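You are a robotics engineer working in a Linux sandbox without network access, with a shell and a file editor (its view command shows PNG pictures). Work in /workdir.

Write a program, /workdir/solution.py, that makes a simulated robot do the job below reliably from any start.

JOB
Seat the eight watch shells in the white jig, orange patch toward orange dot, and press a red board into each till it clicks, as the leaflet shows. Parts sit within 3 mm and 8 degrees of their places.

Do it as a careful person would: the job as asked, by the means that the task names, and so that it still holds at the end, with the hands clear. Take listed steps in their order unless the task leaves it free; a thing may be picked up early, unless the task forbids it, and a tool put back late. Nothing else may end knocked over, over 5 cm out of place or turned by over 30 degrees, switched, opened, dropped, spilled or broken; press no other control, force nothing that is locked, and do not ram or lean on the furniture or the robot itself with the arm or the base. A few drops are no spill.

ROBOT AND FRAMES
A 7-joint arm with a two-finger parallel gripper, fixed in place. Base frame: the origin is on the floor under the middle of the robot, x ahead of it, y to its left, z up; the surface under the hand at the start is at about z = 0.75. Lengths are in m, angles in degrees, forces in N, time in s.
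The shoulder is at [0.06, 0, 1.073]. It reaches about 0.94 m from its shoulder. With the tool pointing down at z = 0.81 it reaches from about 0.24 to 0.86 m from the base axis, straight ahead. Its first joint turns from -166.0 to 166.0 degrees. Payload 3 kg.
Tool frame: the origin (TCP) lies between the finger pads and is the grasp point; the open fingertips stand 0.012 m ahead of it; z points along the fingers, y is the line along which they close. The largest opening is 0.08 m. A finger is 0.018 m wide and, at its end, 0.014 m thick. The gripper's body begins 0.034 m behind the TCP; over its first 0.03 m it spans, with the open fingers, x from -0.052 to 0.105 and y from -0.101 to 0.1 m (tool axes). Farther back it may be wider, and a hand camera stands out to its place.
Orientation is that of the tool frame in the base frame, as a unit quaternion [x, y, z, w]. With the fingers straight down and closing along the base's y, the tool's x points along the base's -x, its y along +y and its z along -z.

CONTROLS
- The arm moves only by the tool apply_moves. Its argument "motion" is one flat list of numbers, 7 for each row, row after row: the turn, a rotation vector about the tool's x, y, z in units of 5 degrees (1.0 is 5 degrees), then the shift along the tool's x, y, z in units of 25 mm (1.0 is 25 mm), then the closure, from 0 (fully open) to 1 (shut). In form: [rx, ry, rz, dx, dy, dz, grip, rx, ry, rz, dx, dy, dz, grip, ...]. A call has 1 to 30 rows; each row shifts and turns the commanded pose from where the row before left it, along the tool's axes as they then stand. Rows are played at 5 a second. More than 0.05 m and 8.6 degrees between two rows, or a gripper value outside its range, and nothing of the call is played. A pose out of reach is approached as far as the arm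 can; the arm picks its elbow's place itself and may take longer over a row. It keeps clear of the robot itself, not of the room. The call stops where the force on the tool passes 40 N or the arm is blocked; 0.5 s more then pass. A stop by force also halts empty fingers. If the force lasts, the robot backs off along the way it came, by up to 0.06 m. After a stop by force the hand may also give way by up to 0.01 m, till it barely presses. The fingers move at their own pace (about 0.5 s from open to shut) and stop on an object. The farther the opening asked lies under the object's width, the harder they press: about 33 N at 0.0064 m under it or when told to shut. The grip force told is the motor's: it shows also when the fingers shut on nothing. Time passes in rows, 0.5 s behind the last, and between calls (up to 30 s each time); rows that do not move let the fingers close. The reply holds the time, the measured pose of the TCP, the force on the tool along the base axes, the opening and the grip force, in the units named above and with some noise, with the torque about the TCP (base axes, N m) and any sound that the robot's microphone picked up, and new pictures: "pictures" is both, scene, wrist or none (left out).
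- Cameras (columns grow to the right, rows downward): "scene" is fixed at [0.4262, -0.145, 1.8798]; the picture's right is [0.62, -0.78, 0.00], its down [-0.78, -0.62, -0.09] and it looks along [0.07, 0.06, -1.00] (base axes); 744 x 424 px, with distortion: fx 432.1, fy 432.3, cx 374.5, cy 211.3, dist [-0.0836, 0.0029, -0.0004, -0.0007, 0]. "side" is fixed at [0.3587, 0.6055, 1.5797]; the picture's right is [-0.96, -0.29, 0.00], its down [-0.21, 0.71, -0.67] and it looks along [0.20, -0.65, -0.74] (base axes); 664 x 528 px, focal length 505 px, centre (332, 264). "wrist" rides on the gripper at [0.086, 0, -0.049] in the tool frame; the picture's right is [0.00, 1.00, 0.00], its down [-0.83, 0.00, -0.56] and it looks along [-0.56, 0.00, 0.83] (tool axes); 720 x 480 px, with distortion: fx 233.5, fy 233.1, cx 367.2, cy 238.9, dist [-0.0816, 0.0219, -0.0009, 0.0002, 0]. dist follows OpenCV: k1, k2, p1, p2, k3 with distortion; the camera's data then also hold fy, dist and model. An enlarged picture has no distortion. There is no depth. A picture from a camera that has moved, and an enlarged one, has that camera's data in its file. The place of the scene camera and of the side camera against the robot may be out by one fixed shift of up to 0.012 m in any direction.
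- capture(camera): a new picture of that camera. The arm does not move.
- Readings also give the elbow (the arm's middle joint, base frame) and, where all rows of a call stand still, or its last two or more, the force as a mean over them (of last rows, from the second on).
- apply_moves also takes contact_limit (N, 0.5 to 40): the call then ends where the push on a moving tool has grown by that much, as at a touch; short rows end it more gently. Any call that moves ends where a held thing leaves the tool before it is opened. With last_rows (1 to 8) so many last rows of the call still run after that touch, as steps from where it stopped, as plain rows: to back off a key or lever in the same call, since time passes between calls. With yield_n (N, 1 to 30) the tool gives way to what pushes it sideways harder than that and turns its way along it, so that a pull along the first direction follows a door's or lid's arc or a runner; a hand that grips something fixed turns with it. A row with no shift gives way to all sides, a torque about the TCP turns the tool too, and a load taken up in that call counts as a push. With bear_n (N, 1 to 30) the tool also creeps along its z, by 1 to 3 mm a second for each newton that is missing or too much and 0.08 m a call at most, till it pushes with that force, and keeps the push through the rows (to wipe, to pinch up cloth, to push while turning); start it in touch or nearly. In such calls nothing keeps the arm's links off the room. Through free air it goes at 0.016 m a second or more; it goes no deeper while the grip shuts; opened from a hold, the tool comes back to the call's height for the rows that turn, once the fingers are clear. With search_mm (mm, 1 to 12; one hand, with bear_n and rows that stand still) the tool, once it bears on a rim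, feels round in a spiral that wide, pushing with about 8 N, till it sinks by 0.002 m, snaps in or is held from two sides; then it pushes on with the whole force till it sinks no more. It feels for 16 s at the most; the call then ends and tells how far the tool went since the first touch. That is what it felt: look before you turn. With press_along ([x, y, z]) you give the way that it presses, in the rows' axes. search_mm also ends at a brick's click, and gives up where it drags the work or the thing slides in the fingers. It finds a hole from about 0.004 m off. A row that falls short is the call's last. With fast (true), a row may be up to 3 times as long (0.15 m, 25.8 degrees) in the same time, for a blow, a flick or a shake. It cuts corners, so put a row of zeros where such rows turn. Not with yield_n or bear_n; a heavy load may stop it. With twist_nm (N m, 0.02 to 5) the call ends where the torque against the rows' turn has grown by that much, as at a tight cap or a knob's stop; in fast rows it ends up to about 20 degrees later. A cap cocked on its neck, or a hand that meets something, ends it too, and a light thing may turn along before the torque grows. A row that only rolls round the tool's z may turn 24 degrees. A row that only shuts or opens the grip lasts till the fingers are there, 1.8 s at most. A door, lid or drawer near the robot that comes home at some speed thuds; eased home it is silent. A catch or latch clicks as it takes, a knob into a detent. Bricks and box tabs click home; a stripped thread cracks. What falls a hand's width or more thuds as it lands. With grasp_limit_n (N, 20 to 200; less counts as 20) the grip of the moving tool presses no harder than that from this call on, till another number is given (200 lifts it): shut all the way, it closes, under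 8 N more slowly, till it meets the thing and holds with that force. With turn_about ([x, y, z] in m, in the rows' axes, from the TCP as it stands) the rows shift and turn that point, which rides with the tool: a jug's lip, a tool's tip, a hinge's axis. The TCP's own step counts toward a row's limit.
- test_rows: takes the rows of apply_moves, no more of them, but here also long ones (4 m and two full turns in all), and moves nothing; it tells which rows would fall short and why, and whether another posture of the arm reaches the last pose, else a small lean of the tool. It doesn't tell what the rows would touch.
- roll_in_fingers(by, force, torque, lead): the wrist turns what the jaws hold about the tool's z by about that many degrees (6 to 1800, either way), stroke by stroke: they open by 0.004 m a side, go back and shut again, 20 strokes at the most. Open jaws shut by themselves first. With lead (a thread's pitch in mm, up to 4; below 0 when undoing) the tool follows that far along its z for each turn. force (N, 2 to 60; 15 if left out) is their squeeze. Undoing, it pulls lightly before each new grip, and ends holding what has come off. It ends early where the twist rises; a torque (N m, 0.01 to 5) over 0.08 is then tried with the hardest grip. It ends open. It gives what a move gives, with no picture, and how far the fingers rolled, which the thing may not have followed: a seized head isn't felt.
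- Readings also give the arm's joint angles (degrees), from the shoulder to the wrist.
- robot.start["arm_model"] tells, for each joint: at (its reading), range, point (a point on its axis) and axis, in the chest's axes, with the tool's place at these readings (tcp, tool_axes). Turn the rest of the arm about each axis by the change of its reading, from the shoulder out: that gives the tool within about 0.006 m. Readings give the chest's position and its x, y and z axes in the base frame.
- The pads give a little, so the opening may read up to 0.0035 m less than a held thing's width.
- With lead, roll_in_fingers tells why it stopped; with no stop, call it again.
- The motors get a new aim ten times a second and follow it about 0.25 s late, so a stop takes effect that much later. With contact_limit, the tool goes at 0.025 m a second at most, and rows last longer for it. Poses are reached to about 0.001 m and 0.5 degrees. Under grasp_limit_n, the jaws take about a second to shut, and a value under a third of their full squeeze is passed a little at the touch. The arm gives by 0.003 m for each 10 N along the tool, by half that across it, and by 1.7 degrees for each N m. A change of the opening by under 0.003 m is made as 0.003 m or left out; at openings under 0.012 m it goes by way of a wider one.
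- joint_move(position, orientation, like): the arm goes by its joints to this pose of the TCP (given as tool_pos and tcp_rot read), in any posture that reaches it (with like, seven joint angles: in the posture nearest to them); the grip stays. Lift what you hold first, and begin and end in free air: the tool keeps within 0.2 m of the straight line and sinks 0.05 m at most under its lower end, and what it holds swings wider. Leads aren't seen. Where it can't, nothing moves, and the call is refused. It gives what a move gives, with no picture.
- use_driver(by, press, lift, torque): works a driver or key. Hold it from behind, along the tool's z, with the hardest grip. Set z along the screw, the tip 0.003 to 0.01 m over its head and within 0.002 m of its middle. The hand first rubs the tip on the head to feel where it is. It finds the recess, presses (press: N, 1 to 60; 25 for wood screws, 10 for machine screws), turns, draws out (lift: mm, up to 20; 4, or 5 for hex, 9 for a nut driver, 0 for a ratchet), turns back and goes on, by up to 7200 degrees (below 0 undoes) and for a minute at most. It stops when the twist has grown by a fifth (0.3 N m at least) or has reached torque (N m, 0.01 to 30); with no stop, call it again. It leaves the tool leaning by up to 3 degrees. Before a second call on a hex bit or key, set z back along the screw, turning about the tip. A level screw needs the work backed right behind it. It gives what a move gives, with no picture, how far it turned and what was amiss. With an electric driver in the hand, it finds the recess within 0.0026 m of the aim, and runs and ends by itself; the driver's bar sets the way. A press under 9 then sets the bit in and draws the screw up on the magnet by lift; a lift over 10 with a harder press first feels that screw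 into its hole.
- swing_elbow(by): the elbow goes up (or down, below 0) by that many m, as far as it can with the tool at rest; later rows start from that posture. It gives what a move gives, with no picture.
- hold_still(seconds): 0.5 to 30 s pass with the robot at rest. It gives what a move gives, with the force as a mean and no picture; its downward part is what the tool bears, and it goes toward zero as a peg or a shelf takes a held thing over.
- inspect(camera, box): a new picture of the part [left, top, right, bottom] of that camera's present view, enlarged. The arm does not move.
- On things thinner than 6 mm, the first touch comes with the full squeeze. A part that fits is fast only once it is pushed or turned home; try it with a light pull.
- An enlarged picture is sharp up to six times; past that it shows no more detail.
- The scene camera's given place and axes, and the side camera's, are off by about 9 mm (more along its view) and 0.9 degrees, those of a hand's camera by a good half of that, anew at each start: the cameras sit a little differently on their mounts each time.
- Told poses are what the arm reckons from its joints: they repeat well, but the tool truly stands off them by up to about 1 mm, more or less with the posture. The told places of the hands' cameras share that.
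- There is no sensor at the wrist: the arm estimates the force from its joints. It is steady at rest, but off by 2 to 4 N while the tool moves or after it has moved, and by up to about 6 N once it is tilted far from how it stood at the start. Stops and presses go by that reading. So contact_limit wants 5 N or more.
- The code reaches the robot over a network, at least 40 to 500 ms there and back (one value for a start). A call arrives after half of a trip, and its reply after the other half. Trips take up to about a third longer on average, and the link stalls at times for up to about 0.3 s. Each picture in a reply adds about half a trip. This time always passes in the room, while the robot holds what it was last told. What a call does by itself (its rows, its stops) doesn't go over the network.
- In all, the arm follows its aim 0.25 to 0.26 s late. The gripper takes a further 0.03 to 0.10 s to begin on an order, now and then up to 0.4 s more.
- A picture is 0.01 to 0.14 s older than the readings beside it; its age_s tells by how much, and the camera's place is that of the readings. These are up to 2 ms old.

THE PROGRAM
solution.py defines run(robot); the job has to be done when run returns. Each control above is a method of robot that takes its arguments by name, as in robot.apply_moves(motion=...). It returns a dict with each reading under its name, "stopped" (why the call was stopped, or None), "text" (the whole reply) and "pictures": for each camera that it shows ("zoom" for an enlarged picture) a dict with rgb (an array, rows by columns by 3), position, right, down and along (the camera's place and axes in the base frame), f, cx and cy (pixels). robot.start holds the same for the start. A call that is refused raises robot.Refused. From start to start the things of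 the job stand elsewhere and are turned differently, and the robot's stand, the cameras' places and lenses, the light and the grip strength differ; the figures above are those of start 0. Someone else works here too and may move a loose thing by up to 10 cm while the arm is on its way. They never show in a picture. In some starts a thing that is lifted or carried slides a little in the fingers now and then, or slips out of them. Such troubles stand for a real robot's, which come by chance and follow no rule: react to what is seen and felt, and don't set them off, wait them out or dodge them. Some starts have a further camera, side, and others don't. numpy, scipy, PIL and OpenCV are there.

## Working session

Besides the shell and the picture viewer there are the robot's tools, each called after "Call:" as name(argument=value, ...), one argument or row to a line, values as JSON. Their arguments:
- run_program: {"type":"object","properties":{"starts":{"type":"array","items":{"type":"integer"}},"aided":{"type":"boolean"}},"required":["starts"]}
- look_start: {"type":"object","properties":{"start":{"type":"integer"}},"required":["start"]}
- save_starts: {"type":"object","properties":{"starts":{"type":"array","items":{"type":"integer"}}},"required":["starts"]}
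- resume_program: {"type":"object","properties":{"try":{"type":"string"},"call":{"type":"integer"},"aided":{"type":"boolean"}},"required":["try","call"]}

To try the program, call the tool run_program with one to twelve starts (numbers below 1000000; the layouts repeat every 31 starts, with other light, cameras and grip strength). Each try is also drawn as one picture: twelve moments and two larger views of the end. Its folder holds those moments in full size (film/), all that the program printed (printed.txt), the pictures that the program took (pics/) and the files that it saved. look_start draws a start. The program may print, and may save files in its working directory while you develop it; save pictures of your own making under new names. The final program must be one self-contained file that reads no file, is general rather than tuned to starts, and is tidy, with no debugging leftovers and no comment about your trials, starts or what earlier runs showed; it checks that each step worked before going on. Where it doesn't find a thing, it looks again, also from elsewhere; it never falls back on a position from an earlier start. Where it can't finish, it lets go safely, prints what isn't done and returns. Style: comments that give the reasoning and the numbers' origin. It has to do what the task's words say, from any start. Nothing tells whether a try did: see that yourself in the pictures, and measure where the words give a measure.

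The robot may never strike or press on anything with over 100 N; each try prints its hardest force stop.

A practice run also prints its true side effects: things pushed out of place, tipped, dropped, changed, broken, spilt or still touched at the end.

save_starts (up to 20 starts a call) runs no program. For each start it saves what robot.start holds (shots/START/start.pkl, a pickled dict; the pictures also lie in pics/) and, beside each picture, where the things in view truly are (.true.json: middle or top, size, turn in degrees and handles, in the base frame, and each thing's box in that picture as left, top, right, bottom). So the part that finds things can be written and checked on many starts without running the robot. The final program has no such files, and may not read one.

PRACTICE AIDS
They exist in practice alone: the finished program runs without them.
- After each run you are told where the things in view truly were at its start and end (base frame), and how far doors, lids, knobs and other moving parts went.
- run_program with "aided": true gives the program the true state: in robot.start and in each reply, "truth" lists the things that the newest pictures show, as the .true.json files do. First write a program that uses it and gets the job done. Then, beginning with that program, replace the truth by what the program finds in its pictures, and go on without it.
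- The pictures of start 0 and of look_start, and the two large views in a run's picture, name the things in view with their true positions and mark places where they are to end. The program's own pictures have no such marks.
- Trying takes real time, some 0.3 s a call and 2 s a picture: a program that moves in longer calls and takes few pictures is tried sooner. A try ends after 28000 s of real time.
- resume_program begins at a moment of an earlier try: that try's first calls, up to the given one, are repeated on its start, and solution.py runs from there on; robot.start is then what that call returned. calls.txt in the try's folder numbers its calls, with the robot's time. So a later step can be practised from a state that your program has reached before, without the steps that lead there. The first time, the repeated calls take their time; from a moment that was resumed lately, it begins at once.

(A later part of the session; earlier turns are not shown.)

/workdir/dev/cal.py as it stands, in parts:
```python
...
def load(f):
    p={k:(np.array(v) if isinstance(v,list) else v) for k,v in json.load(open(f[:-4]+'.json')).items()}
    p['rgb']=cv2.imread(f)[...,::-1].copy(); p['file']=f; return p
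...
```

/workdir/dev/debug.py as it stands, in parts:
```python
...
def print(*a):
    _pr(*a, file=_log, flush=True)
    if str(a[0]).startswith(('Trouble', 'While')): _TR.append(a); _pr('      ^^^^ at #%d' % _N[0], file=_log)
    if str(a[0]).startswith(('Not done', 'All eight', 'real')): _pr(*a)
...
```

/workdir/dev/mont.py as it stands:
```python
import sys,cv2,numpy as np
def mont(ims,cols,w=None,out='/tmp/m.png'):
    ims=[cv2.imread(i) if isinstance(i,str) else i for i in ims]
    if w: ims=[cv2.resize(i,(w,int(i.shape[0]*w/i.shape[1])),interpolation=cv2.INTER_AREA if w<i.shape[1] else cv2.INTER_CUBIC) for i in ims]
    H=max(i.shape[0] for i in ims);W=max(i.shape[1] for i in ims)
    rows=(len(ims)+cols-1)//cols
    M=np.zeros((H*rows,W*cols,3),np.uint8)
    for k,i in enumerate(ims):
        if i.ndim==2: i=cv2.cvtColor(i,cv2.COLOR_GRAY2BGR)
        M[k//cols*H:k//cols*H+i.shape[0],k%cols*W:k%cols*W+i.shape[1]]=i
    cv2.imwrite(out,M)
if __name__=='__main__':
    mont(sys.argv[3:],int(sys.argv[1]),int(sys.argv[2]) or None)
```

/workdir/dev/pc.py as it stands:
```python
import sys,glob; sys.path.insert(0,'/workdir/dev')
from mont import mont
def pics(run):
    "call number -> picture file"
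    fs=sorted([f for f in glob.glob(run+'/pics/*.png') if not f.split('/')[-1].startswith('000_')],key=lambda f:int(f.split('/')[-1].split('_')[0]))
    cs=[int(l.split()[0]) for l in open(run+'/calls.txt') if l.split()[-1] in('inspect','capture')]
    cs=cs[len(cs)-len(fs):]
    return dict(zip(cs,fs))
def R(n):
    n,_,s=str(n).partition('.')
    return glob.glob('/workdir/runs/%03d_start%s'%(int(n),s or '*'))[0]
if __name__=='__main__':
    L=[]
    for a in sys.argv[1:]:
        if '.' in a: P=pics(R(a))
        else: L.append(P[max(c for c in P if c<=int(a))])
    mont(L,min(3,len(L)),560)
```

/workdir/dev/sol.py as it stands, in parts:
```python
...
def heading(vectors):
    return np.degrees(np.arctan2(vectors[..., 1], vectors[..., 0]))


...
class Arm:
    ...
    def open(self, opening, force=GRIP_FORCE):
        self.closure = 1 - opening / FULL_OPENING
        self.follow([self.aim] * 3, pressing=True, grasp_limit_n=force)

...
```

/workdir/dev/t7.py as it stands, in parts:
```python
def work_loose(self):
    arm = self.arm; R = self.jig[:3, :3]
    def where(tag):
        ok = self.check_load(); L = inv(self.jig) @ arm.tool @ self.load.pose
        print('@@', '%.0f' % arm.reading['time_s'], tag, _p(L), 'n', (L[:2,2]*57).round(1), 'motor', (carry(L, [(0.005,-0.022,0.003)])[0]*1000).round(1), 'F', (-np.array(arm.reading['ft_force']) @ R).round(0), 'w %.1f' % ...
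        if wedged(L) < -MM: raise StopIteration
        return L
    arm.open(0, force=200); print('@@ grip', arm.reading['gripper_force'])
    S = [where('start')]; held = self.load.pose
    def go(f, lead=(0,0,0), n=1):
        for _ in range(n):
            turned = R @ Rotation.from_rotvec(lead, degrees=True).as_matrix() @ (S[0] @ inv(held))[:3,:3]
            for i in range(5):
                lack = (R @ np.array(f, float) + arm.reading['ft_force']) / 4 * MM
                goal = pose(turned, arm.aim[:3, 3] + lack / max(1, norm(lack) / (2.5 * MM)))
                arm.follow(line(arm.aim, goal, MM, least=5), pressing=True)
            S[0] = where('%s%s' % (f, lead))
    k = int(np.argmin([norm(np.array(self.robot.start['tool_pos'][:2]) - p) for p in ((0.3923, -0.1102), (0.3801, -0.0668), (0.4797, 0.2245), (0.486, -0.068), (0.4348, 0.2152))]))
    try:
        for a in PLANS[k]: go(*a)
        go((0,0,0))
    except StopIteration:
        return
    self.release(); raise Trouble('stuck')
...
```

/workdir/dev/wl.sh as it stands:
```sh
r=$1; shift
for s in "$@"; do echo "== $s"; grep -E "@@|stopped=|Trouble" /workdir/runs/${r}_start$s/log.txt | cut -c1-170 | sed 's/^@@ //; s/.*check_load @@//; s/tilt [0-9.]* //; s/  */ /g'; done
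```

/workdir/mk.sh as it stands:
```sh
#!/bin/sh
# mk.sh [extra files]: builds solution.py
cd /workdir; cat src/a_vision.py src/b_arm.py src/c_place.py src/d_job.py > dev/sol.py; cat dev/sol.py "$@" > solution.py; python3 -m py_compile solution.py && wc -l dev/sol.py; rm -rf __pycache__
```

```bash
cd /workdir && sh dev/wl.sh 018 8 3 | cut -c1-130 | head -60;  sh dev/wl.sh 015 8 | cut -c1-130 | head -20; sh dev/wl.sh 016 8 | cut -c1-130 | head -24; python3 - <<'E'
import pickle
for s in (12,43,74,105,136,167,198,229):
    print(s, pickle.load(open(f'/workdir/shots/{s}/start.pkl','rb'))['tool_pos'])
E
```

```text
== 8
85 [140.1 23.8 -0.5] yaw 96.6 n [-1. 0.3] deep 2.2 F [-1. 0. -0.] w 2.7 h [0.2 7. ] -> [1. 0.] -4 1
90 [140.7 23.1 -0.9] yaw 92.3 n [-0.9 0.2] deep 0.6 F [ 8. -0. 0.] w 2.7 h [0.2 7.4] -> [1. 0.] -2 1
done
 UNSEEN
126 [ 67.3 -30.5 1.2] yaw 86.0 n [-5.6 0.1] deep 4.1 F [-2. 1. 1.] w 2.7 h [0.4 7.1] -> [0.8 0.6] -18 1
 UNSEEN
132 [ 67.5 -30.7 1.5] yaw 82.5 n [-5.1 1. ] deep 4.4 F [ 6. 8. -2.] w 2.7 h [0.4 7.1] -> [0.9 0.4] 6 1
 UNSEEN
137 [ 69. -30.1 1.5] yaw 86.3 n [-4.9 1. ] deep 2.3 F [14. 4. 1.] w 2.7 h [0.4 7.1] -> [1. 0.2] 2 1
 UNSEEN
142 [ 69.6 -29.5 1.4] yaw 88.5 n [-4.7 0.8] deep 1.3 F [15. 4. 1.] w 2.7 h [0.4 7.1] -> [0.4 0.9] 0 1
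 UNSEEN
147 [ 69.5 -28.1 1.7] yaw 88.6 n [-4.8 1.2] deep 1.4 F [ 8. 13. -2.] w 2.7 h [0.4 7.1] -> [1. 0.] 0 1
 UNSEEN
152 [ 69.5 -27.5 2. ] yaw 88.7 n [-4.6 1.2] deep 1.4 F [13. 1. 1.] w 2.7 h [0.4 7.1] -> [1. 0.] 0 1
 UNSEEN
158 [ 69.5 -27.4 2. ] yaw 88.6 n [-4.5 1.2] deep 1.4 F [15. -0. 1.] w 2.7 h [0.4 7.1] -> [1. 0.] 0 1
 UNSEEN
163 [ 69.5 -27.5 2. ] yaw 88.6 n [-4.4 1.2] deep 1.4 F [15. -0. 1.] w 2.7 h [0.4 7.1] -> [1. 0.] 0 1
 UNSEEN
168 [ 69.5 -27.5 2. ] yaw 88.5 n [-4.2 1.2] deep 1.5 F [15. -0. 1.] w 2.7 h [0.4 7.1] -> [1. 0.] 0 1
 UNSEEN
173 [ 69.4 -27.5 1.9] yaw 88.5 n [-4.1 1.1] deep 1.5 F [15. -0. 1.] w 2.7 h [0.4 7.1] -> [1. 0.] 2 1
 UNSEEN
179 [ 70. -27.5 1.7] yaw 90.5 n [-3.9 0.8] deep 0.8 F [16. 0. 1.] w 2.9 h [0.4 7.1] -> [1. 0.] 0 1
 UNSEEN
184 [ 69.9 -27.5 1.8] yaw 90.3 n [-3.8 0.9] deep 0.8 F [16. 1. 0.] w 2.9 h [0.4 7.1] -> [1. 0.] 0 1
 UNSEEN
189 [ 69.9 -27.6 1.8] yaw 90.3 n [-3.7 0.9] deep 0.8 F [15. 1. 1.] w 2.7 h [0.4 7.1] -> [1. 0.] 0 1
 UNSEEN
194 [ 69.9 -27.6 1.8] yaw 90.3 n [-3.7 0.9] deep 0.8 F [15. 1. 1.] w 2.7 h [0.4 7.1] -> [1. 0.] 0 1
 UNSEEN
200 [ 69.9 -27.6 1.7] yaw 90.3 n [-3.6 0.8] deep 0.9 F [15. 1. 1.] w 2.7 h [0.4 7.1] -> [0.9 0.3] 2 1
 UNSEEN
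205 [ 70.5 -27.4 1.9] yaw 91.7 n [-3.4 1.1] deep 0.5 F [16. 5. -2.] w 3.2 h [0.4 7.1] -> [1. 0.] -2 1
 UNSEEN
210 [ 69.9 -27.6 2. ] yaw 89.8 n [-3.2 1.4] deep 0.8 F [17. -1. 0.] w 2.7 h [0.4 7.1] -> [1. 0.] 0 1
 UNSEEN
215 [ 69.8 -27.7 2.1] yaw 89.8 n [-3. 1.5] deep 0.9 F [15. 1. 0.] w 2.7 h [0.4 7.1] -> [1. 0.] 0 1
 UNSEEN
220 [ 69.8 -27.6 2.1] yaw 89.8 n [-3. 1.5] deep 0.9 F [15. 1. 0.] w 2.7 h [0.4 7.1] -> [1. 0.] 0 1
 UNSEEN
226 [ 69.8 -27.7 2.1] yaw 89.8 n [-3. 1.5] deep 0.9 F [15. 1. 0.] w 2.7 h [0.4 7.1] -> [1. 0.] 0 1
 UNSEEN
Trouble the board is stuck between the nests
 UNSEEN
284 [ 69.1 -27.6 0.8] yaw 90.0 n [-5.8 -0.6] deep 1.6 F [-1. -1. -0.] w 2.7 h [0.4 7.1] -> [-1. -0.] 0 0
289 [ 69.7 -29.6 1.4] yaw 90.5 n [-9.6 -0.2] deep 1.0 F [-8. -4. 6.] w 2.7 h [0.7 8.1] -> [1. 0.] 0 1
 UNSEEN
294 [ 69.9 -29.6 1.7] yaw 91.2 n [-9.1 0.2] deep 1.0 F [4. 2. 6.] w 2.7 h [0.7 8.1] -> [1. 0.] 0 1
 304.5 #192 follow stopped=stopped in row 4: the held thing left the tool; the commanded pose is now the measured one heard=None F
Trouble stopped in row 4: the held thing left the tool; the commanded pose is now the measured one
 UNSEEN
346 [ 69.2 -28.8 3.6] yaw 91.3 n [-16. -0.8] deep 1.4 F [ 0. -2. -0.] w 2.7 h [0.4 7.1] -> [0.9 0.3] 0 1
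 UNSEEN
352 [ 69.3 -28.7 3.7] yaw 91.2 n [-15.4 -0.4] deep 1.3 F [11. 3. -0.] w 2.7 h [0.4 7.1] -> [1. 0.] 0 1
 UNSEEN
357 [ 69.4 -29. 3.6] yaw 91.0 n [-14.8 -0.4] deep 1.3 F [15. 1. -0.] w 2.7 h [0.4 7.1] -> [1. 0.] 0 1
 UNSEEN
== 8
73.1 start [ 66.8 -32.2 0.4] yaw 86.3 n [-5.4 -0.1] ['35,-35:4.5', '105,-35:-1.8'] F [-2. -3. -0.] M [-0.05 -0.08 0.06] w 2.9 16.6
83.0 pull (0, 20, 0) [ 68.4 -29.5 0.6] yaw 87.3 n [-5.7 0.1] ['35,-35:2.8', '105,-35:-0.5'] F [ 0. 18. -0.] M [ 0.07 -0.01 -0.1 ] 
88.1 held [ 68.6 -27.7 0.4] yaw 86.5 n [-5.5 -0. ] ['35,-35:2.7', '105,-35:-0.2'] F [-0. 14. 1.] M [ 0.03 -0.06 0.04] w 2.7 27.6 
96.9 pull (0, -20, 0) [ 68.4 -30.2 0.5] yaw 86.3 n [-5.5 -0.4] ['35,-35:2.9', '105,-35:-0.1'] F [ 0. -18. 0.] M [-0.13 -0.05 0. ] 
101.9 held [ 68.2 -32.2 0.2] yaw 86.3 n [-5.3 -0.3] ['35,-35:3.1', '105,-35:-0.4'] F [ 0. -11. -1.] M [-0.08 -0.06 -0.03] w 2.7 27
107.9 relaxed [ 68.4 -32.9 0.3] yaw 87.0 n [-5.6 0.1] ['35,-35:2.8', '105,-35:-0.4'] F [-0. -0. 2.] M [-0.05 -0.02 -0.08] w 2.7 27
114.8 yawed [ 68.4 -33.1 -0.3] yaw 93.8 n [-8.7 0.3] ['35,-35:3.2', '105,-35:-0.2'] F [-1. -0. 0.] M [-0. -0.08 0.2 ] w 2.9 27.2 
119.9 held [ 68.4 -33.2 -0.3] yaw 93.8 n [-8.7 0.3] ['35,-35:3.2', '105,-35:-0.2'] F [0. 0. 0.] M [ 0.04 -0.08 0.22] w 2.9 27.2 UN
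122.5 back [ 68.8 -33.3 -0.1] yaw 92.5 n [-8.5 0.4] ['35,-35:2.5', '105,-35:-0.2'] F [ 1. -2. 1.] M [ 0. 0.13 -0.11] w 2.7 26.9 
135.9 pull (0, 20, 0) [ 68.8 -29.6 0.3] yaw 92.2 n [-8.4 1. ] ['35,-35:2.3', '105,-35:-0.3'] F [-1. 15. 1.] M [ 0.09 0.1 -0.01] w 
149.2 pull (0, -20, 0) [ 68.9 -34.7 -0.1] yaw 92.5 n [-8.5 -0.1] ['35,-35:2.4', '105,-35:-0.1'] F [ -0. -11. 0.] M [-0.04 0.18 -0.
160.2 lift [ 68.6 -35.5 -0. ] yaw 92.4 n [-8.6 0.5] ['35,-35:2.7', '105,-35:-0.4'] F [ 0. 4. 14.] M [-0.02 0.23 -0.08] w 2.7 27.0 
176.1 roll [ 69.8 -35. 3. ] yaw 90.0 n [-15.9 -0.2] ['35,-35:0.6', '105,-35:-0.3'] F [1. 1. 9.] M [-0.19 0.06 0.15] w 2.7 26.8 
192.8 roll [ 71. -35.5 19.6] yaw 91.2 n [-24.8 -1.9] ['35,-35:-0.9', '105,-35:0.3'] F [-1. 2. 1.] M [-0.27 -0.22 0.13] w 2.7 26.7 
== 8
84 [140.2 24. -0.3] yaw 96.5 n [-1.5 0.1] hooked 1.6 other 2.1 F [-1. -2. 0.] w 2.7 -> [2.5 0. ] [-3. -4. -2.]
89 [141.2 22.8 0.4] yaw 94.0 n [-4. 0.4] hooked -0.1 other 0.4 F [ 9. -0. 3.] w 2.9 -> [1. 0.] [-3. -4. -1.]
done
142 [ 67.3 -32.3 0.5] yaw 86.3 n [-5.4 -0. ] hooked 0.5 other 4.0 F [-3. -3. -0.] w 2.7 -> [1.5 3. ] [-0. -5. 3.]
 UNSEEN
147 [ 70.8 -31.4 1.3] yaw 89.3 n [-10.2 0.4] hooked -1.1 other -0.1 F [ 5. 10. 1.] w 2.7 -> [1. 0.] [0. 0. 1.]
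152 [ 67.8 -32. -1.3] yaw 91.5 n [-8.4 0.9] hooked 1.3 other 3.2 F [14. 0. 9.] w 2.7 -> [1. 3.] [ 0. -5. -2.]
 UNSEEN
158 [ 68.3 -30.9 -0.3] yaw 90.6 n [-11.3 2.2] hooked 0.1 other 2.3 F [11. 14. 7.] w 2.7 -> [1. 3.] [ 0. -5. -1.]
163 [ 69.2 -27.8 1. ] yaw 87.4 n [-7.7 -0.1] hooked 0.1 other 1.9 F [ 8. 20. 6.] w 2.9 -> [0. 3.] [ 0. -5. 2.]
168 [ 68.6 -27.2 0.5] yaw 86.2 n [-5.5 -0.3] hooked -0.1 other 2.7 F [ 1. 20. 7.] w 2.7 -> [0.5 3. ] [ 1. -5. 3.]
173 [ 68.3 -27.3 0.3] yaw 86.1 n [-5.5 -0.1] hooked -0.4 other 3.0 F [ 2. 18. 8.] w 2.9 -> [0.5 3. ] [ 1. -5. 4.]
178 [ 68.7 -27.2 0.5] yaw 86.2 n [-5.5 -0.3] hooked -0.0 other 2.7 F [ 4. 21. 9.] w 2.9 -> [0.5 3. ] [ 1. -5. 3.]
184 [ 68.2 -27.3 0.1] yaw 85.8 n [-5.5 -0. ] hooked -0.4 other 3.1 F [ 3. 20. 9.] w 2.9 -> [0.5 3. ] [ 1. -5. 4.]
189 [ 68.8 -27. 0.6] yaw 86.2 n [-5.6 -0.1] hooked 0.0 other 2.5 F [ 3. 21. 9.] w 2.9 -> [0. 3.] [ 1. -5. 4.]
194 [ 68.7 -27.5 0.4] yaw 86.7 n [-5.6 -0. ] hooked -0.1 other 2.5 F [-0. 20. 9.] w 2.9 -> [0. 3.] [ 1. -5. 3.]
199 [ 68.7 -27.6 0.4] yaw 86.7 n [-5.5 -0.1] hooked -0.1 other 2.5 F [-0. 20. 9.] w 2.9 -> [0. 3.] [ 1. -5. 3.]
204 [ 68.8 -27.6 0.5] yaw 86.6 n [-5.4 -0.2] hooked 0.0 other 2.5 F [-0. 20. 9.] w 2.9 -> [0. 3.] [ 1. -5. 3.]
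210 [ 68.7 -27.3 0.5] yaw 86.7 n [-5.6 -0.2] hooked -0.1 other 2.5 F [-1. 19. 9.] w 2.7 -> [0. 3.] [ 1. -5. 3.]
215 [ 68.7 -27.3 0.5] yaw 86.7 n [-5.6 -0.1] hooked -0.1 other 2.5 F [-1. 19. 9.] w 2.7 -> [0. 3.] [ 1. -5. 3.]
220 [ 68.7 -27.3 0.4] yaw 86.6 n [-5.6 -0.2] hooked -0.1 other 2.6 F [-1. 19. 9.] w 2.7 -> [0. 3.] [ 1. -5. 4.]
225 [ 68.8 -27.7 0.4] yaw 87.0 n [-5.7 -0.1] hooked -0.1 other 2.3 F [-0. 20. 9.] w 2.9 -> [0. 3.] [ 0. -5. 3.]
230 [ 68.7 -27.8 0.3] yaw 87.0 n [-5.6 -0.1] hooked -0.1 other 2.4 F [-1. 20. 9.] w 2.9 -> [0. 3.] [ 0. -5. 3.]
12 [0.3923, -0.1102, 1.0658]
43 [0.3801, -0.0668, 1.0451]
74 [0.4797, 0.2245, 1.0312]
105 [0.486, -0.068, 1.0429]
136 [0.4348, 0.2152, 1.088]
167 [0.3402, -0.3457, 1.0602]
198 [0.4127, -0.2548, 0.9989]
229 [0.4012, -0.2727, 1.0993]
```

```bash
cd /workdir && sed -i 's/(0.4348, 0.2152))\]/(0.4348, 0.2152), (0.3402, -0.3457), (0.4127, -0.2548), (0.4012, -0.2727))]/' dev/t7.py && python3 - <<'E'
s=open('/workdir/dev/t7.py').read()
s=s.replace("def go(f, lead=(0,0,0), n=1):","def go(f, lead0=(0,0,0), n=1, yaw=None):")
s=s.replace("            turned = R @","            lead = lead0 if yaw is None else (*lead0[:2], int(np.clip(yaw - heading(S[0][:3,0]), -abs(lead0[2]), abs(lead0[2]))))\n            turned = R @")
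open('/workdir/dev/t7.py','w').write(s)
E
cat > dev/t7p.py <<'E'
PLANS = [
 [((-20,8,0),(0,0,6),6,-98), ((-12,22,0),(0,0,6),10,-95)],
 [((-14,20,0),(0,0,6),16,-98)],
 [((-25,0,0),(0,0,6),6,-100), ((-10,24,4),(0,0,6),10,-95)],
 [((-16,16,4),(0,0,6),16,-96)],
 [((-15,28,0),(0,0,8),16,-100)],
 [((0,-26,0),(0,0,6),5,-91), ((16,0,20),(0,0,0),1), ((18,14,20),(-4,0,0),2)],
 [((-14,0,0),(0,0,6),4,-91), ((14,0,18),(0,0,0),1), ((14,18,18),(-4,0,0),2)],
 [((-22,-8,0),(0,0,6),5,-100), ((-12,24,0),(0,0,6),11,-95)],
]
E
./mk.sh dev/debug.py dev/t7.py dev/t7p.py
```

```text
1413 dev/sol.py
```

Call:
run_program(
  starts=[12,43,74,105,136,167,198,229],
  aided=true,
)

```text
start 12: the program ran to its end; ended at 245 s after 150 calls; force stops 0; side effects: none; picture: runs/022_start12/film.png
truly, at the start (base frame, m): bare watch shell middle [0.454, 0.31, 0.759], turned -86.0 degrees; bare watch shell middle [0.449, 0.236, 0.759], turned -93.0 degrees; bare watch shell middle [0.51, 0.306, 0.759], turned 76.0 degrees; bare watch shell middle [0.505, 0.232, 0.759], turned -96.0 degrees; bare watch shell middle [0.566, 0.303, 0.759], turned -104.0 degrees; bare watch shell middle [0.561, 0.229, 0.759], turned 90.0 degrees; bare watch shell middle [0.622, 0.299, 0.759], turned -95.0 degrees; bare watch shell middle [0.617, 0.226, 0.759], turned -84.0 degrees; red watch board middle [0.482, -0.362, 0.761], turned -91.0 degrees; red watch board middle [0.586, -0.11, 0.773], turned -169.0 degrees; red watch board middle [0.45, -0.058, 0.761], turned -41.0 degrees; red watch board middle [0.739, -0.496, 0.761], turned 3.0 degrees; red watch board middle [0.639, -0.499, 0.762], turned -23.0 degrees; red watch board middle [0.854, -0.324, 0.761], turned -171.0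 degrees; red watch board middle [0.828, -0.389, 0.761], turned 75.0 degrees; red watch board middle [0.696, -0.337, 0.773], turned 123.0 degrees
truly, at the end (base frame, m): bare watch shell middle [0.454, 0.31, 0.759], turned -86.0 degrees; bare watch shell middle [0.449, 0.236, 0.759], turned -93.0 degrees; bare watch shell middle [0.51, 0.306, 0.759], turned 76.0 degrees; bare watch shell middle [0.505, 0.232, 0.759], turned -96.0 degrees; bare watch shell middle [0.566, 0.303, 0.759], turned -104.0 degrees; bare watch shell middle [0.561, 0.229, 0.759], turned 90.0 degrees; bare watch shell middle [0.622, 0.299, 0.759], turned -95.0 degrees; bare watch shell middle [0.617, 0.226, 0.759], turned -84.0 degrees; red watch board middle [0.482, -0.362, 0.761], turned -91.0 degrees; red watch board middle [0.584, -0.108, 0.773], turned 174.0 degrees; red watch board middle [0.45, -0.058, 0.761], turned -41.0 degrees; red watch board middle [0.739, -0.496, 0.761], turned 3.0 degrees; red watch board middle [0.639, -0.499, 0.762], turned -23.0 degrees; red watch board middle [0.854, -0.324, 0.761], turned -171.0 degrees; red watch board middle [0.828, -0.389, 0.761], turned 75.0 degrees; red watch board middle [0.696, -0.337, 0.773], turned 123.0 degrees
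real 208 cpu 9 troubles 1

start 43: the program ran to its end; ended at 243 s after 143 calls; force stops 0; side effects: none; picture: runs/022_start43/film.png
truly, at the start (base frame, m): bare watch shell middle [0.454, 0.31, 0.759], turned -86.0 degrees; bare watch shell middle [0.449, 0.236, 0.759], turned -93.0 degrees; bare watch shell middle [0.51, 0.306, 0.759], turned 76.0 degrees; bare watch shell middle [0.505, 0.232, 0.759], turned -96.0 degrees; bare watch shell middle [0.566, 0.303, 0.759], turned -104.0 degrees; bare watch shell middle [0.561, 0.229, 0.759], turned 90.0 degrees; bare watch shell middle [0.622, 0.299, 0.759], turned -95.0 degrees; bare watch shell middle [0.617, 0.226, 0.759], turned -84.0 degrees; red watch board middle [0.482, -0.362, 0.761], turned -91.0 degrees; red watch board middle [0.586, -0.11, 0.773], turned -169.0 degrees; red watch board middle [0.45, -0.058, 0.761], turned -41.0 degrees; red watch board middle [0.739, -0.496, 0.761], turned 3.0 degrees; red watch board middle [0.639, -0.499, 0.762], turned -23.0 degrees; red watch board middle [0.854, -0.324, 0.761], turned -171.0 degrees; red watch board middle [0.828, -0.389, 0.761], turned 75.0 degrees; red watch board middle [0.696, -0.337, 0.773], turned 123.0 degrees
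truly, at the end (base frame, m): bare watch shell middle [0.454, 0.31, 0.759], turned -86.0 degrees; bare watch shell middle [0.449, 0.236, 0.759], turned -93.0 degrees; bare watch shell middle [0.51, 0.306, 0.759], turned 76.0 degrees; bare watch shell middle [0.505, 0.232, 0.759], turned -96.0 degrees; bare watch shell middle [0.566, 0.303, 0.759], turned -104.0 degrees; bare watch shell middle [0.561, 0.229, 0.759], turned 90.0 degrees; bare watch shell middle [0.622, 0.299, 0.759], turned -95.0 degrees; bare watch shell middle [0.617, 0.226, 0.759], turned -84.0 degrees; red watch board middle [0.482, -0.362, 0.761], turned -91.0 degrees; red watch board middle [0.584, -0.108, 0.773], turned 174.0 degrees; red watch board middle [0.45, -0.058, 0.761], turned -41.0 degrees; red watch board middle [0.739, -0.496, 0.761], turned 3.0 degrees; red watch board middle [0.639, -0.499, 0.762], turned -23.0 degrees; red watch board middle [0.854, -0.324, 0.761], turned -171.0 degrees; red watch board middle [0.828, -0.389, 0.761], turned 75.0 degrees; red watch board middle [0.696, -0.337, 0.773], turned 123.0 degrees
real 209 cpu 8 troubles 1

start 74: the program ran to its end; ended at 247 s after 152 calls; force stops 0; side effects: none; picture: runs/022_start74/film.png
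truly, at the start (base frame, m): bare watch shell middle [0.454, 0.31, 0.759], turned -86.0 degrees; bare watch shell middle [0.449, 0.236, 0.759], turned -93.0 degrees; bare watch shell middle [0.51, 0.306, 0.759], turned 76.0 degrees; bare watch shell middle [0.505, 0.232, 0.759], turned -96.0 degrees; bare watch shell middle [0.566, 0.303, 0.759], turned -104.0 degrees; bare watch shell middle [0.561, 0.229, 0.759], turned 90.0 degrees; bare watch shell middle [0.622, 0.299, 0.759], turned -95.0 degrees; bare watch shell middle [0.617, 0.226, 0.759], turned -84.0 degrees; red watch board middle [0.482, -0.362, 0.761], turned -91.0 degrees; red watch board middle [0.586, -0.11, 0.773], turned -169.0 degrees; red watch board middle [0.45, -0.058, 0.761], turned -41.0 degrees; red watch board middle [0.739, -0.496, 0.761], turned 3.0 degrees; red watch board middle [0.639, -0.499, 0.762], turned -23.0 degrees; red watch board middle [0.854, -0.324, 0.761], turned -171.0 degrees; red watch board middle [0.828, -0.389, 0.761], turned 75.0 degrees; red watch board middle [0.696, -0.337, 0.773], turned 123.0 degrees
truly, at the end (base frame, m): bare watch shell middle [0.454, 0.31, 0.759], turned -86.0 degrees; bare watch shell middle [0.449, 0.236, 0.759], turned -93.0 degrees; bare watch shell middle [0.51, 0.306, 0.759], turned 76.0 degrees; bare watch shell middle [0.505, 0.232, 0.759], turned -96.0 degrees; bare watch shell middle [0.566, 0.303, 0.759], turned -104.0 degrees; bare watch shell middle [0.561, 0.229, 0.759], turned 90.0 degrees; bare watch shell middle [0.622, 0.299, 0.759], turned -95.0 degrees; bare watch shell middle [0.617, 0.226, 0.759], turned -84.0 degrees; red watch board middle [0.482, -0.362, 0.761], turned -91.0 degrees; red watch board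 middle [0.584, -0.108, 0.773], turned 175.0 degrees; red watch board middle [0.45, -0.058, 0.761], turned -41.0 degrees; red watch board middle [0.739, -0.496, 0.761], turned 3.0 degrees; red watch board middle [0.639, -0.499, 0.762], turned -23.0 degrees; red watch board middle [0.854, -0.324, 0.761], turned -171.0 degrees; red watch board middle [0.828, -0.389, 0.761], turned 75.0 degrees; red watch board middle [0.696, -0.337, 0.773], turned 123.0 degrees
real 202 cpu 4 troubles 1

start 105: the program ran to its end; ended at 218 s after 143 calls; force stops 0; side effects: none; picture: runs/022_start105/film.png
truly, at the start (base frame, m): bare watch shell middle [0.454, 0.31, 0.759], turned -86.0 degrees; bare watch shell middle [0.449, 0.236, 0.759], turned -93.0 degrees; bare watch shell middle [0.51, 0.306, 0.759], turned 76.0 degrees; bare watch shell middle [0.505, 0.232, 0.759], turned -96.0 degrees; bare watch shell middle [0.566, 0.303, 0.759], turned -104.0 degrees; bare watch shell middle [0.561, 0.229, 0.759], turned 90.0 degrees; bare watch shell middle [0.622, 0.299, 0.759], turned -95.0 degrees; bare watch shell middle [0.617, 0.226, 0.759], turned -84.0 degrees; red watch board middle [0.482, -0.362, 0.761], turned -91.0 degrees; red watch board middle [0.586, -0.11, 0.773], turned -169.0 degrees; red watch board middle [0.45, -0.058, 0.761], turned -41.0 degrees; red watch board middle [0.739, -0.496, 0.761], turned 3.0 degrees; red watch board middle [0.639, -0.499, 0.762], turned -23.0 degrees; red watch board middle [0.854, -0.324, 0.761], turned -171.0 degrees; red watch board middle [0.828, -0.389, 0.761], turned 75.0 degrees; red watch board middle [0.696, -0.337, 0.773], turned 123.0 degrees
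truly, at the end (base frame, m): bare watch shell middle [0.454, 0.31, 0.759], turned -86.0 degrees; bare watch shell middle [0.449, 0.236, 0.759], turned -93.0 degrees; bare watch shell middle [0.51, 0.306, 0.759], turned 76.0 degrees; bare watch shell middle [0.505, 0.232, 0.759], turned -96.0 degrees; bare watch shell middle [0.566, 0.303, 0.759], turned -104.0 degrees; bare watch shell middle [0.561, 0.229, 0.759], turned 90.0 degrees; bare watch shell middle [0.622, 0.299, 0.759], turned -95.0 degrees; bare watch shell middle [0.617, 0.226, 0.759], turned -84.0 degrees; red watch board middle [0.482, -0.362, 0.761], turned -91.0 degrees; red watch board middle [0.584, -0.108, 0.773], turned 174.0 degrees; red watch board middle [0.45, -0.058, 0.761], turned -41.0 degrees; red watch board middle [0.739, -0.496, 0.761], turned 3.0 degrees; red watch board middle [0.639, -0.499, 0.762], turned -23.0 degrees; red watch board middle [0.854, -0.324, 0.761], turned -171.0 degrees; red watch board middle [0.828, -0.389, 0.761], turned 75.0 degrees; red watch board middle [0.696, -0.337, 0.773], turned 123.0 degrees
real 196 cpu 8 troubles 1

start 136: the program ran to its end; ended at 86 s after 40 calls; force stops 0; side effects: none; picture: runs/022_start136/film.png
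truly, at the start (base frame, m): bare watch shell middle [0.454, 0.31, 0.759], turned -86.0 degrees; bare watch shell middle [0.449, 0.236, 0.759], turned -93.0 degrees; bare watch shell middle [0.51, 0.306, 0.759], turned 76.0 degrees; bare watch shell middle [0.505, 0.232, 0.759], turned -96.0 degrees; bare watch shell middle [0.566, 0.303, 0.759], turned -104.0 degrees; bare watch shell middle [0.561, 0.229, 0.759], turned 90.0 degrees; bare watch shell middle [0.622, 0.299, 0.759], turned -95.0 degrees; bare watch shell middle [0.617, 0.226, 0.759], turned -84.0 degrees; red watch board middle [0.482, -0.362, 0.761], turned -91.0 degrees; red watch board middle [0.586, -0.11, 0.773], turned -169.0 degrees; red watch board middle [0.45, -0.058, 0.761], turned -41.0 degrees; red watch board middle [0.739, -0.496, 0.761], turned 3.0 degrees; red watch board middle [0.639, -0.499, 0.762], turned -23.0 degrees; red watch board middle [0.854, -0.324, 0.761], turned -171.0 degrees; red watch board middle [0.828, -0.389, 0.761], turned 75.0 degrees; red watch board middle [0.696, -0.337, 0.773], turned 123.0 degrees
truly, at the end (base frame, m): bare watch shell middle [0.454, 0.31, 0.759], turned -86.0 degrees; bare watch shell middle [0.449, 0.236, 0.759], turned -93.0 degrees; bare watch shell middle [0.51, 0.306, 0.759], turned 76.0 degrees; bare watch shell middle [0.505, 0.232, 0.759], turned -96.0 degrees; bare watch shell middle [0.566, 0.303, 0.759], turned -104.0 degrees; bare watch shell middle [0.561, 0.229, 0.759], turned 90.0 degrees; bare watch shell middle [0.622, 0.299, 0.759], turned -95.0 degrees; bare watch shell middle [0.617, 0.226, 0.759], turned -84.0 degrees; red watch board middle [0.482, -0.362, 0.761], turned -91.0 degrees; red watch board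 middle [0.586, -0.11, 0.773], turned -169.0 degrees; red watch board middle [0.45, -0.058, 0.761], turned -41.0 degrees; red watch board middle [0.739, -0.496, 0.761], turned 3.0 degrees; red watch board middle [0.639, -0.499, 0.762], turned -23.0 degrees; red watch board middle [0.854, -0.324, 0.761], turned -171.0 degrees; red watch board middle [0.828, -0.389, 0.761], turned 75.0 degrees; red watch board middle [0.696, -0.337, 0.773], turned 123.0 degrees
real 50 cpu 3 troubles 1

start 167: the program ran to its end; ended at 155 s after 96 calls; force stops 0; side effects: none; picture: runs/022_start167/film.png
truly, at the start (base frame, m): bare watch shell middle [0.454, 0.31, 0.759], turned -86.0 degrees; bare watch shell middle [0.449, 0.236, 0.759], turned -93.0 degrees; bare watch shell middle [0.51, 0.306, 0.759], turned 76.0 degrees; bare watch shell middle [0.505, 0.232, 0.759], turned -96.0 degrees; bare watch shell middle [0.566, 0.303, 0.759], turned -104.0 degrees; bare watch shell middle [0.561, 0.229, 0.759], turned 90.0 degrees; bare watch shell middle [0.622, 0.299, 0.759], turned -95.0 degrees; bare watch shell middle [0.617, 0.226, 0.759], turned -84.0 degrees; red watch board middle [0.482, -0.362, 0.761], turned -91.0 degrees; red watch board middle [0.586, -0.11, 0.773], turned -169.0 degrees; red watch board middle [0.45, -0.058, 0.761], turned -41.0 degrees; red watch board middle [0.739, -0.496, 0.761], turned 3.0 degrees; red watch board middle [0.639, -0.499, 0.762], turned -23.0 degrees; red watch board middle [0.854, -0.324, 0.761], turned -171.0 degrees; red watch board middle [0.828, -0.389, 0.761], turned 75.0 degrees; red watch board middle [0.696, -0.337, 0.773], turned 123.0 degrees
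truly, at the end (base frame, m): bare watch shell middle [0.454, 0.31, 0.759], turned -86.0 degrees; bare watch shell middle [0.449, 0.236, 0.759], turned -93.0 degrees; bare watch shell middle [0.51, 0.306, 0.759], turned 76.0 degrees; bare watch shell middle [0.505, 0.232, 0.759], turned -96.0 degrees; bare watch shell middle [0.566, 0.303, 0.759], turned -104.0 degrees; bare watch shell middle [0.561, 0.229, 0.759], turned 90.0 degrees; bare watch shell middle [0.622, 0.299, 0.759], turned -95.0 degrees; bare watch shell middle [0.617, 0.226, 0.759], turned -84.0 degrees; red watch board middle [0.482, -0.362, 0.761], turned -91.0 degrees; red watch board middle [0.581, -0.108, 0.773], turned 179.0 degrees; red watch board middle [0.45, -0.058, 0.761], turned -41.0 degrees; red watch board middle [0.739, -0.496, 0.761], turned 3.0 degrees; red watch board middle [0.639, -0.499, 0.762], turned -23.0 degrees; red watch board middle [0.854, -0.324, 0.761], turned -171.0 degrees; red watch board middle [0.828, -0.389, 0.761], turned 75.0 degrees; red watch board middle [0.696, -0.337, 0.773], turned 123.0 degrees
real 121 cpu 5 troubles 1

start 198: the program ran to its end; ended at 151 s after 94 calls; force stops 0; side effects: none; picture: runs/022_start198/film.png
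truly, at the start (base frame, m): bare watch shell middle [0.454, 0.31, 0.759], turned -86.0 degrees; bare watch shell middle [0.449, 0.236, 0.759], turned -93.0 degrees; bare watch shell middle [0.51, 0.306, 0.759], turned 76.0 degrees; bare watch shell middle [0.505, 0.232, 0.759], turned -96.0 degrees; bare watch shell middle [0.566, 0.303, 0.759], turned -104.0 degrees; bare watch shell middle [0.561, 0.229, 0.759], turned 90.0 degrees; bare watch shell middle [0.622, 0.299, 0.759], turned -95.0 degrees; bare watch shell middle [0.617, 0.226, 0.759], turned -84.0 degrees; red watch board middle [0.482, -0.362, 0.761], turned -91.0 degrees; red watch board middle [0.586, -0.11, 0.773], turned -169.0 degrees; red watch board middle [0.45, -0.058, 0.761], turned -41.0 degrees; red watch board middle [0.739, -0.496, 0.761], turned 3.0 degrees; red watch board middle [0.639, -0.499, 0.762], turned -23.0 degrees; red watch board middle [0.854, -0.324, 0.761], turned -171.0 degrees; red watch board middle [0.828, -0.389, 0.761], turned 75.0 degrees; red watch board middle [0.696, -0.337, 0.773], turned 123.0 degrees
truly, at the end (base frame, m): bare watch shell middle [0.454, 0.31, 0.759], turned -86.0 degrees; bare watch shell middle [0.449, 0.236, 0.759], turned -93.0 degrees; bare watch shell middle [0.51, 0.306, 0.759], turned 76.0 degrees; bare watch shell middle [0.505, 0.232, 0.759], turned -96.0 degrees; bare watch shell middle [0.566, 0.303, 0.759], turned -104.0 degrees; bare watch shell middle [0.561, 0.229, 0.759], turned 90.0 degrees; bare watch shell middle [0.622, 0.299, 0.759], turned -95.0 degrees; bare watch shell middle [0.617, 0.226, 0.759], turned -84.0 degrees; red watch board middle [0.482, -0.362, 0.761], turned -91.0 degrees; red watch board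 middle [0.585, -0.108, 0.773], turned 179.0 degrees; red watch board middle [0.45, -0.058, 0.761], turned -41.0 degrees; red watch board middle [0.739, -0.496, 0.761], turned 3.0 degrees; red watch board middle [0.639, -0.499, 0.762], turned -23.0 degrees; red watch board middle [0.854, -0.324, 0.761], turned -171.0 degrees; red watch board middle [0.828, -0.389, 0.761], turned 75.0 degrees; red watch board middle [0.696, -0.337, 0.773], turned 123.0 degrees
real 125 cpu 6 troubles 1

start 229: the program ran to its end; ended at 82 s after 37 calls; force stops 0; side effects: none; picture: runs/022_start229/film.png
truly, at the start (base frame, m): bare watch shell middle [0.454, 0.31, 0.759], turned -86.0 degrees; bare watch shell middle [0.449, 0.236, 0.759], turned -93.0 degrees; bare watch shell middle [0.51, 0.306, 0.759], turned 76.0 degrees; bare watch shell middle [0.505, 0.232, 0.759], turned -96.0 degrees; bare watch shell middle [0.566, 0.303, 0.759], turned -104.0 degrees; bare watch shell middle [0.561, 0.229, 0.759], turned 90.0 degrees; bare watch shell middle [0.622, 0.299, 0.759], turned -95.0 degrees; bare watch shell middle [0.617, 0.226, 0.759], turned -84.0 degrees; red watch board middle [0.482, -0.362, 0.761], turned -91.0 degrees; red watch board middle [0.586, -0.11, 0.773], turned -169.0 degrees; red watch board middle [0.45, -0.058, 0.761], turned -41.0 degrees; red watch board middle [0.739, -0.496, 0.761], turned 3.0 degrees; red watch board middle [0.639, -0.499, 0.762], turned -23.0 degrees; red watch board middle [0.854, -0.324, 0.761], turned -171.0 degrees; red watch board middle [0.828, -0.389, 0.761], turned 75.0 degrees; red watch board middle [0.696, -0.337, 0.773], turned 123.0 degrees
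truly, at the end (base frame, m): bare watch shell middle [0.454, 0.31, 0.759], turned -86.0 degrees; bare watch shell middle [0.449, 0.236, 0.759], turned -93.0 degrees; bare watch shell middle [0.51, 0.306, 0.759], turned 76.0 degrees; bare watch shell middle [0.505, 0.232, 0.759], turned -96.0 degrees; bare watch shell middle [0.566, 0.303, 0.759], turned -104.0 degrees; bare watch shell middle [0.561, 0.229, 0.759], turned 90.0 degrees; bare watch shell middle [0.622, 0.299, 0.759], turned -95.0 degrees; bare watch shell middle [0.617, 0.226, 0.759], turned -84.0 degrees; red watch board middle [0.482, -0.362, 0.761], turned -91.0 degrees; red watch board middle [0.586, -0.11, 0.773], turned -169.0 degrees; red watch board middle [0.45, -0.058, 0.761], turned -41.0 degrees; red watch board middle [0.739, -0.496, 0.761], turned 3.0 degrees; red watch board middle [0.639, -0.499, 0.762], turned -23.0 degrees; red watch board middle [0.854, -0.324, 0.761], turned -171.0 degrees; red watch board middle [0.828, -0.389, 0.761], turned 75.0 degrees; red watch board middle [0.696, -0.337, 0.773], turned 123.0 degrees
real 50 cpu 3 troubles 1
```

```bash
cd /workdir && sh dev/wl.sh 022 43 74 | cut -c1-130 | awk 'NR%2==0 || /==|grip/'; sh dev/wl.sh 022 136 167 198 229| cut -c1-130; tail -7 runs/022_start136/log.txt | cut -c1-200;  tail -7 runs/022_start229/log.txt | cut -c1-200; python3 dev/pc.py 22.43 135 22.74 140 22.105 135 22.136 35 22.229 33 22.198 85
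```

```text
== 43
grip 27.0
87 (-14, 20, 0)(0, 0, -6) [ 69.3 -14.7 -0.3] yaw -83.4 n [ 2.9 -0.7] motor [ 48.2 -22.2 3.7] F [-11. 21. -2.] w 2.9 h [0. 8.] 
105 (-14, 20, 0)(0, 0, -6) [ 68.9 -17.1 -0.4] yaw -90.5 n [ 2.8 -0.8] motor [ 47. -22. 3.6] F [-11. 22. -1.] w 2.9 h [1. 8.] 
123 (-14, 20, 0)(0, 0, -3) [ 69.1 -18.8 -0.4] yaw -95.7 n [ 2.8 -1. ] motor [ 46.9 -21.6 3.6] F [-14. 21. -1.] w 2.9 h [0. 8.] 
142 (-14, 20, 0)(0, 0, -2) [ 69.4 -18.9 -0.6] yaw -95.9 n [ 2.7 -1. ] motor [ 47.2 -21.7 3.4] F [-15. 21. 1.] w 2.9 h [-0. 8.] 
160 (-14, 20, 0)(0, 0, -1) [ 69.2 -18.9 -0.2] yaw -96.0 n [ 2.7 -0.9] motor [ 47. -21.6 3.8] F [-14. 17. 0.] w 2.9 h [0. 8.] 
178 (-14, 20, 0)(0, 0, -2) [ 68.9 -19.1 -0.2] yaw -95.6 n [ 2.8 -1.1] motor [ 46.7 -22. 3.8] F [-15. 21. -0.] w 2.9 h [0. 7.] 
197 (-14, 20, 0)(0, 0, -2) [ 68.9 -19. -0.1] yaw -95.7 n [ 2.7 -1.1] motor [ 46.7 -21.9 3.9] F [-14. 22. -1.] w 2.9 h [0. 7.] 
215 (-14, 20, 0)(0, 0, -1) [ 68.7 -19. -0.2] yaw -95.7 n [ 2.9 -0.9] motor [ 46.5 -21.8 3.8] F [-14. 22. -1.] w 2.9 h [0. 7.] 
234 (0, 0, 0)(0, 0, 0) [ 68.8 -19. -0.2] yaw -95.4 n [ 2.8 -1. ] motor [ 46.6 -21.9 3.9] F [-2. 2. 1.] w 2.6 h [0. 7.] 
== 74
grip 30.7
90 start [ 68.9 -14.9 -0.4] yaw -79.2 n [3. 1.1] motor [ 48.4 -23.9 3.8] F [-3. 3. -1.] w 2.5 h [-1. 9.] 
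108 (-25, 0, 0)(0, 0, -6) [ 68.8 -17.5 -0.3] yaw -90.5 n [ 3. -0.6] motor [ 47. -22.3 3.8] F [-23. 0. 1.] w 2.5 h [-2. 9.] 
125 (-25, 0, 0)(0, 0, -3) [ 69. -19.7 -0.4] yaw -96.5 n [ 2.8 -0.6] motor [ 46.7 -22.2 3.6] F [-26. -2. -0.] w 2.8 h [-4. 9.] 
143 (-25, 0, 0)(0, 0, -3) [ 68.9 -19.5 -0.4] yaw -96.5 n [ 2.9 -0.5] motor [ 46.6 -22. 3.7] F [-25. 0. 0.] w 2.8 h [-4. 9.] 
160 (-10, 24, 4)(0, 0, 0) [ 68.9 -19.1 -0.5] yaw -95.6 n [ 2.8 -0.3] motor [ 46.7 -21.9 3.6] F [-10. 23. 5.] w 2.8 h [-4. 8.] 
178 (-10, 24, 4)(0, 0, 0) [ 68.8 -19. -0.5] yaw -95.6 n [ 2.8 -0.4] motor [ 46.6 -21.9 3.6] F [-9. 25. 2.] w 2.8 h [-4. 8.] 
195 (-10, 24, 4)(0, 0, 0) [ 68.9 -18.8 -0.2] yaw -95.5 n [ 2.7 -0.4] motor [ 46.7 -21.7 3.9] F [-11. 23. 4.] w 2.8 h [-4. 8.] 
213 (-10, 24, 4)(0, 0, 0) [ 69. -18.8 -0.2] yaw -95.5 n [ 2.7 -0.5] motor [ 46.8 -21.7 3.8] F [-9. 23. 4.] w 2.8 h [-4. 8.] 
230 (-10, 24, 4)(0, 0, 0) [ 68.9 -18.8 -0.1] yaw -95.4 n [ 2.8 -0.4] motor [ 46.7 -21.8 4. ] F [-10. 26. 1.] w 2.8 h [-4. 8.] 
Trouble stuck
== 136
Trouble the hand touched something on its way to the board
== 167
grip 27.7
88 start [ 69.3 -14.6 -0.3] yaw -79.4 n [3. 0.8] motor [ 48.8 -23.5 3.9] F [-0. 3. -1.] w 2.7 h [0. 7.] 
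96 (0, -26, 0)(0, 0, -6) [ 69.4 -15.6 -0.3] yaw -84.6 n [ 3. -0.6] motor [ 48.1 -22.7 3.7] F [ 2. -26. 1.] w 2.7 h [1. 8.] 
104 (0, -26, 0)(0, 0, -6) [ 69.5 -17.4 -0.4] yaw -90.9 n [ 2.8 -0.8] motor [ 47.6 -22.2 3.7] F [ 2. -29. 2.] w 2.7 h [0. 8.] 
112 (0, -26, 0)(0, 0, 0) [ 69. -19. -0.2] yaw -92.1 n [ 3.1 -0.8] motor [ 47. -23.2 3.9] F [ -0. -27. -0.] w 2.8 h [1. 8.] 
120 (0, -26, 0)(0, 0, 1) [ 69.1 -20. -0.2] yaw -92.5 n [ 2.9 -0.6] motor [ 47.1 -24. 3.9] F [ 0. -25. -1.] w 2.8 h [1. 8.] 
128 (0, -26, 0)(0, 0, 1) [ 69.3 -21.3 -0.4] yaw -92.6 n [ 2.9 -0.5] motor [ 47.3 -25.3 3.7] F [ 1. -25. 1.] w 2.8 h [0. 8.] 
137 (16, 0, 20)(0, 0, 0) [ 69.5 -21.6 -0.6] yaw -92.2 n [ 2.8 -0.2] motor [ 47.5 -25.7 3.5] F [11. -6. 14.] w 2.7 h [0. 8.] 
145 (18, 14, 20)(-4, 0, 0) [ 69.5 -20.9 -0.7] yaw -90.7 n [2.9 0. ] motor [ 47.7 -25.7 3.5] F [10. 14. 14.] w 2.4 h [ 6. 13.] 
 147.0 #91 follow stopped=stopped in row 5: the held thing left the tool; the commanded pose is now the measured one heard=None F 
Trouble the board slipped out of the fingers
== 198
grip 37.8
78 start [ 68.9 -14.6 -0.3] yaw -79.2 n [3. 0.9] motor [ 48.4 -23.5 4. ] F [4. 1. 1.] w 2.5 h [1. 7.] 
87 (-14, 0, 0)(0, 0, -6) [ 68.8 -15.3 -0.2] yaw -85.6 n [ 2.8 -0.7] motor [ 47.4 -22.1 3.8] F [-11. 2. 1.] w 2.5 h [1. 7.] 
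95 (-14, 0, 0)(0, 0, -5) [ 68.7 -17.3 -0.1] yaw -90.9 n [ 2.9 -0.6] motor [ 46.8 -22. 4. ] F [-13. 0. 1.] w 2.5 h [1. 7.] 
103 (-14, 0, 0)(0, 0, 0) [ 68.9 -18. -0.2] yaw -92.7 n [ 2.9 -0.6] motor [ 46.9 -22. 3.8] F [-13. 1. -0.] w 2.5 h [1. 7.] 
112 (-14, 0, 0)(0, 0, 1) [ 68.8 -18.3 -0.1] yaw -93.8 n [ 2.9 -0.6] motor [ 46.7 -21.9 4. ] F [-13. 1. -0.] w 2.5 h [1. 7.] 
120 (14, 0, 18)(0, 0, 0) [ 68.9 -18.3 -0.2] yaw -94.3 n [ 2.8 -0.5] motor [ 46.7 -21.7 3.8] F [ 4. 2. 12.] w 2.5 h [0. 7.] 
128 (14, 18, 18)(-4, 0, 0) [ 69. -18. -0.5] yaw -92.6 n [ 2.9 -0.5] motor [ 46.9 -22. 3.7] F [12. 18. 16.] w 2.8 h [1. 7.] 
136 (14, 18, 18)(-4, 0, 0) [ 68.8 -17.3 -0.1] yaw -91.1 n [ 2.7 -0.4] motor [ 46.9 -21.9 3.9] F [14. 20. 17.] w 3.1 h [1. 7.] 
145 (0, 0, 0)(0, 0, 0) [ 68.7 -17.5 -0.1] yaw -90.7 n [ 2.8 -0.4] motor [ 46.8 -22.3 3.9] F [2. 4. 6.] w 2.5 h [1. 7.] 
Trouble stuck
== 229
Trouble the hand touched something on its way to the board
  65.0 #31    survey SURVEY blue ['[534.  263.1 750. ] yaw 178.3 tilt 0.0', '[ 650.5 -372.5  750. ] yaw 0.1 tilt 0.0'] leaflet [[0.814, 0.164, 0.75], [0.817, -0.266, 0.75]] parts Counter({'board': 1})
  74.8 #34    look_again board: [ 595.4 -116.   762. ] yaw -168.6 tilt 3.5 share 0.72 | vs guess [0.1 0.4 1. ] yaw -0.2 tilt 0.5
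  79.8 #37    look_again board: [ 595.3 -116.2  761.9] yaw -168.6 tilt 3.6 share 0.81 | vs guess [ 0.2  0.2 -0.1] yaw -0.0 tilt 0.1
  84.3 #39    feel left [-0.3 -1.3  1.7] F [-3.3, -0.3, 8.4] 
Trouble the hand touched something on its way to the board
      ^^^^ at #39
real 50 cpu 3 troubles 1
  61.7 #28    survey SURVEY blue ['[534.2 262.2 750.2] yaw 178.4 tilt 0.0', '[ 651.2 -374.1  750.2] yaw 180.0 tilt 0.0'] leaflet [[0.819, 0.165, 0.75], [0.82, -0.265, 0.75]] parts Counter({'board': 1}
  69.5 #31    look_again board: [ 595.5 -116.1  762.2] yaw -168.6 tilt 3.2 share 0.71 | vs guess [0.9 0.1 0.7] yaw -0.3 tilt 0.8
  76.0 #34    look_again board: [ 595.3 -116.3  762.1] yaw -168.7 tilt 3.2 share 0.79 | vs guess [ 0.2  0.2 -0.1] yaw -0.0 tilt 0.2
  80.5 #36    feel left [-0.  -1.8  1.7] F [-1.4, -1.7, 6.9] 
Trouble the hand touched something on its way to the board
      ^^^^ at #36
real 50 cpu 3 troubles 1
```

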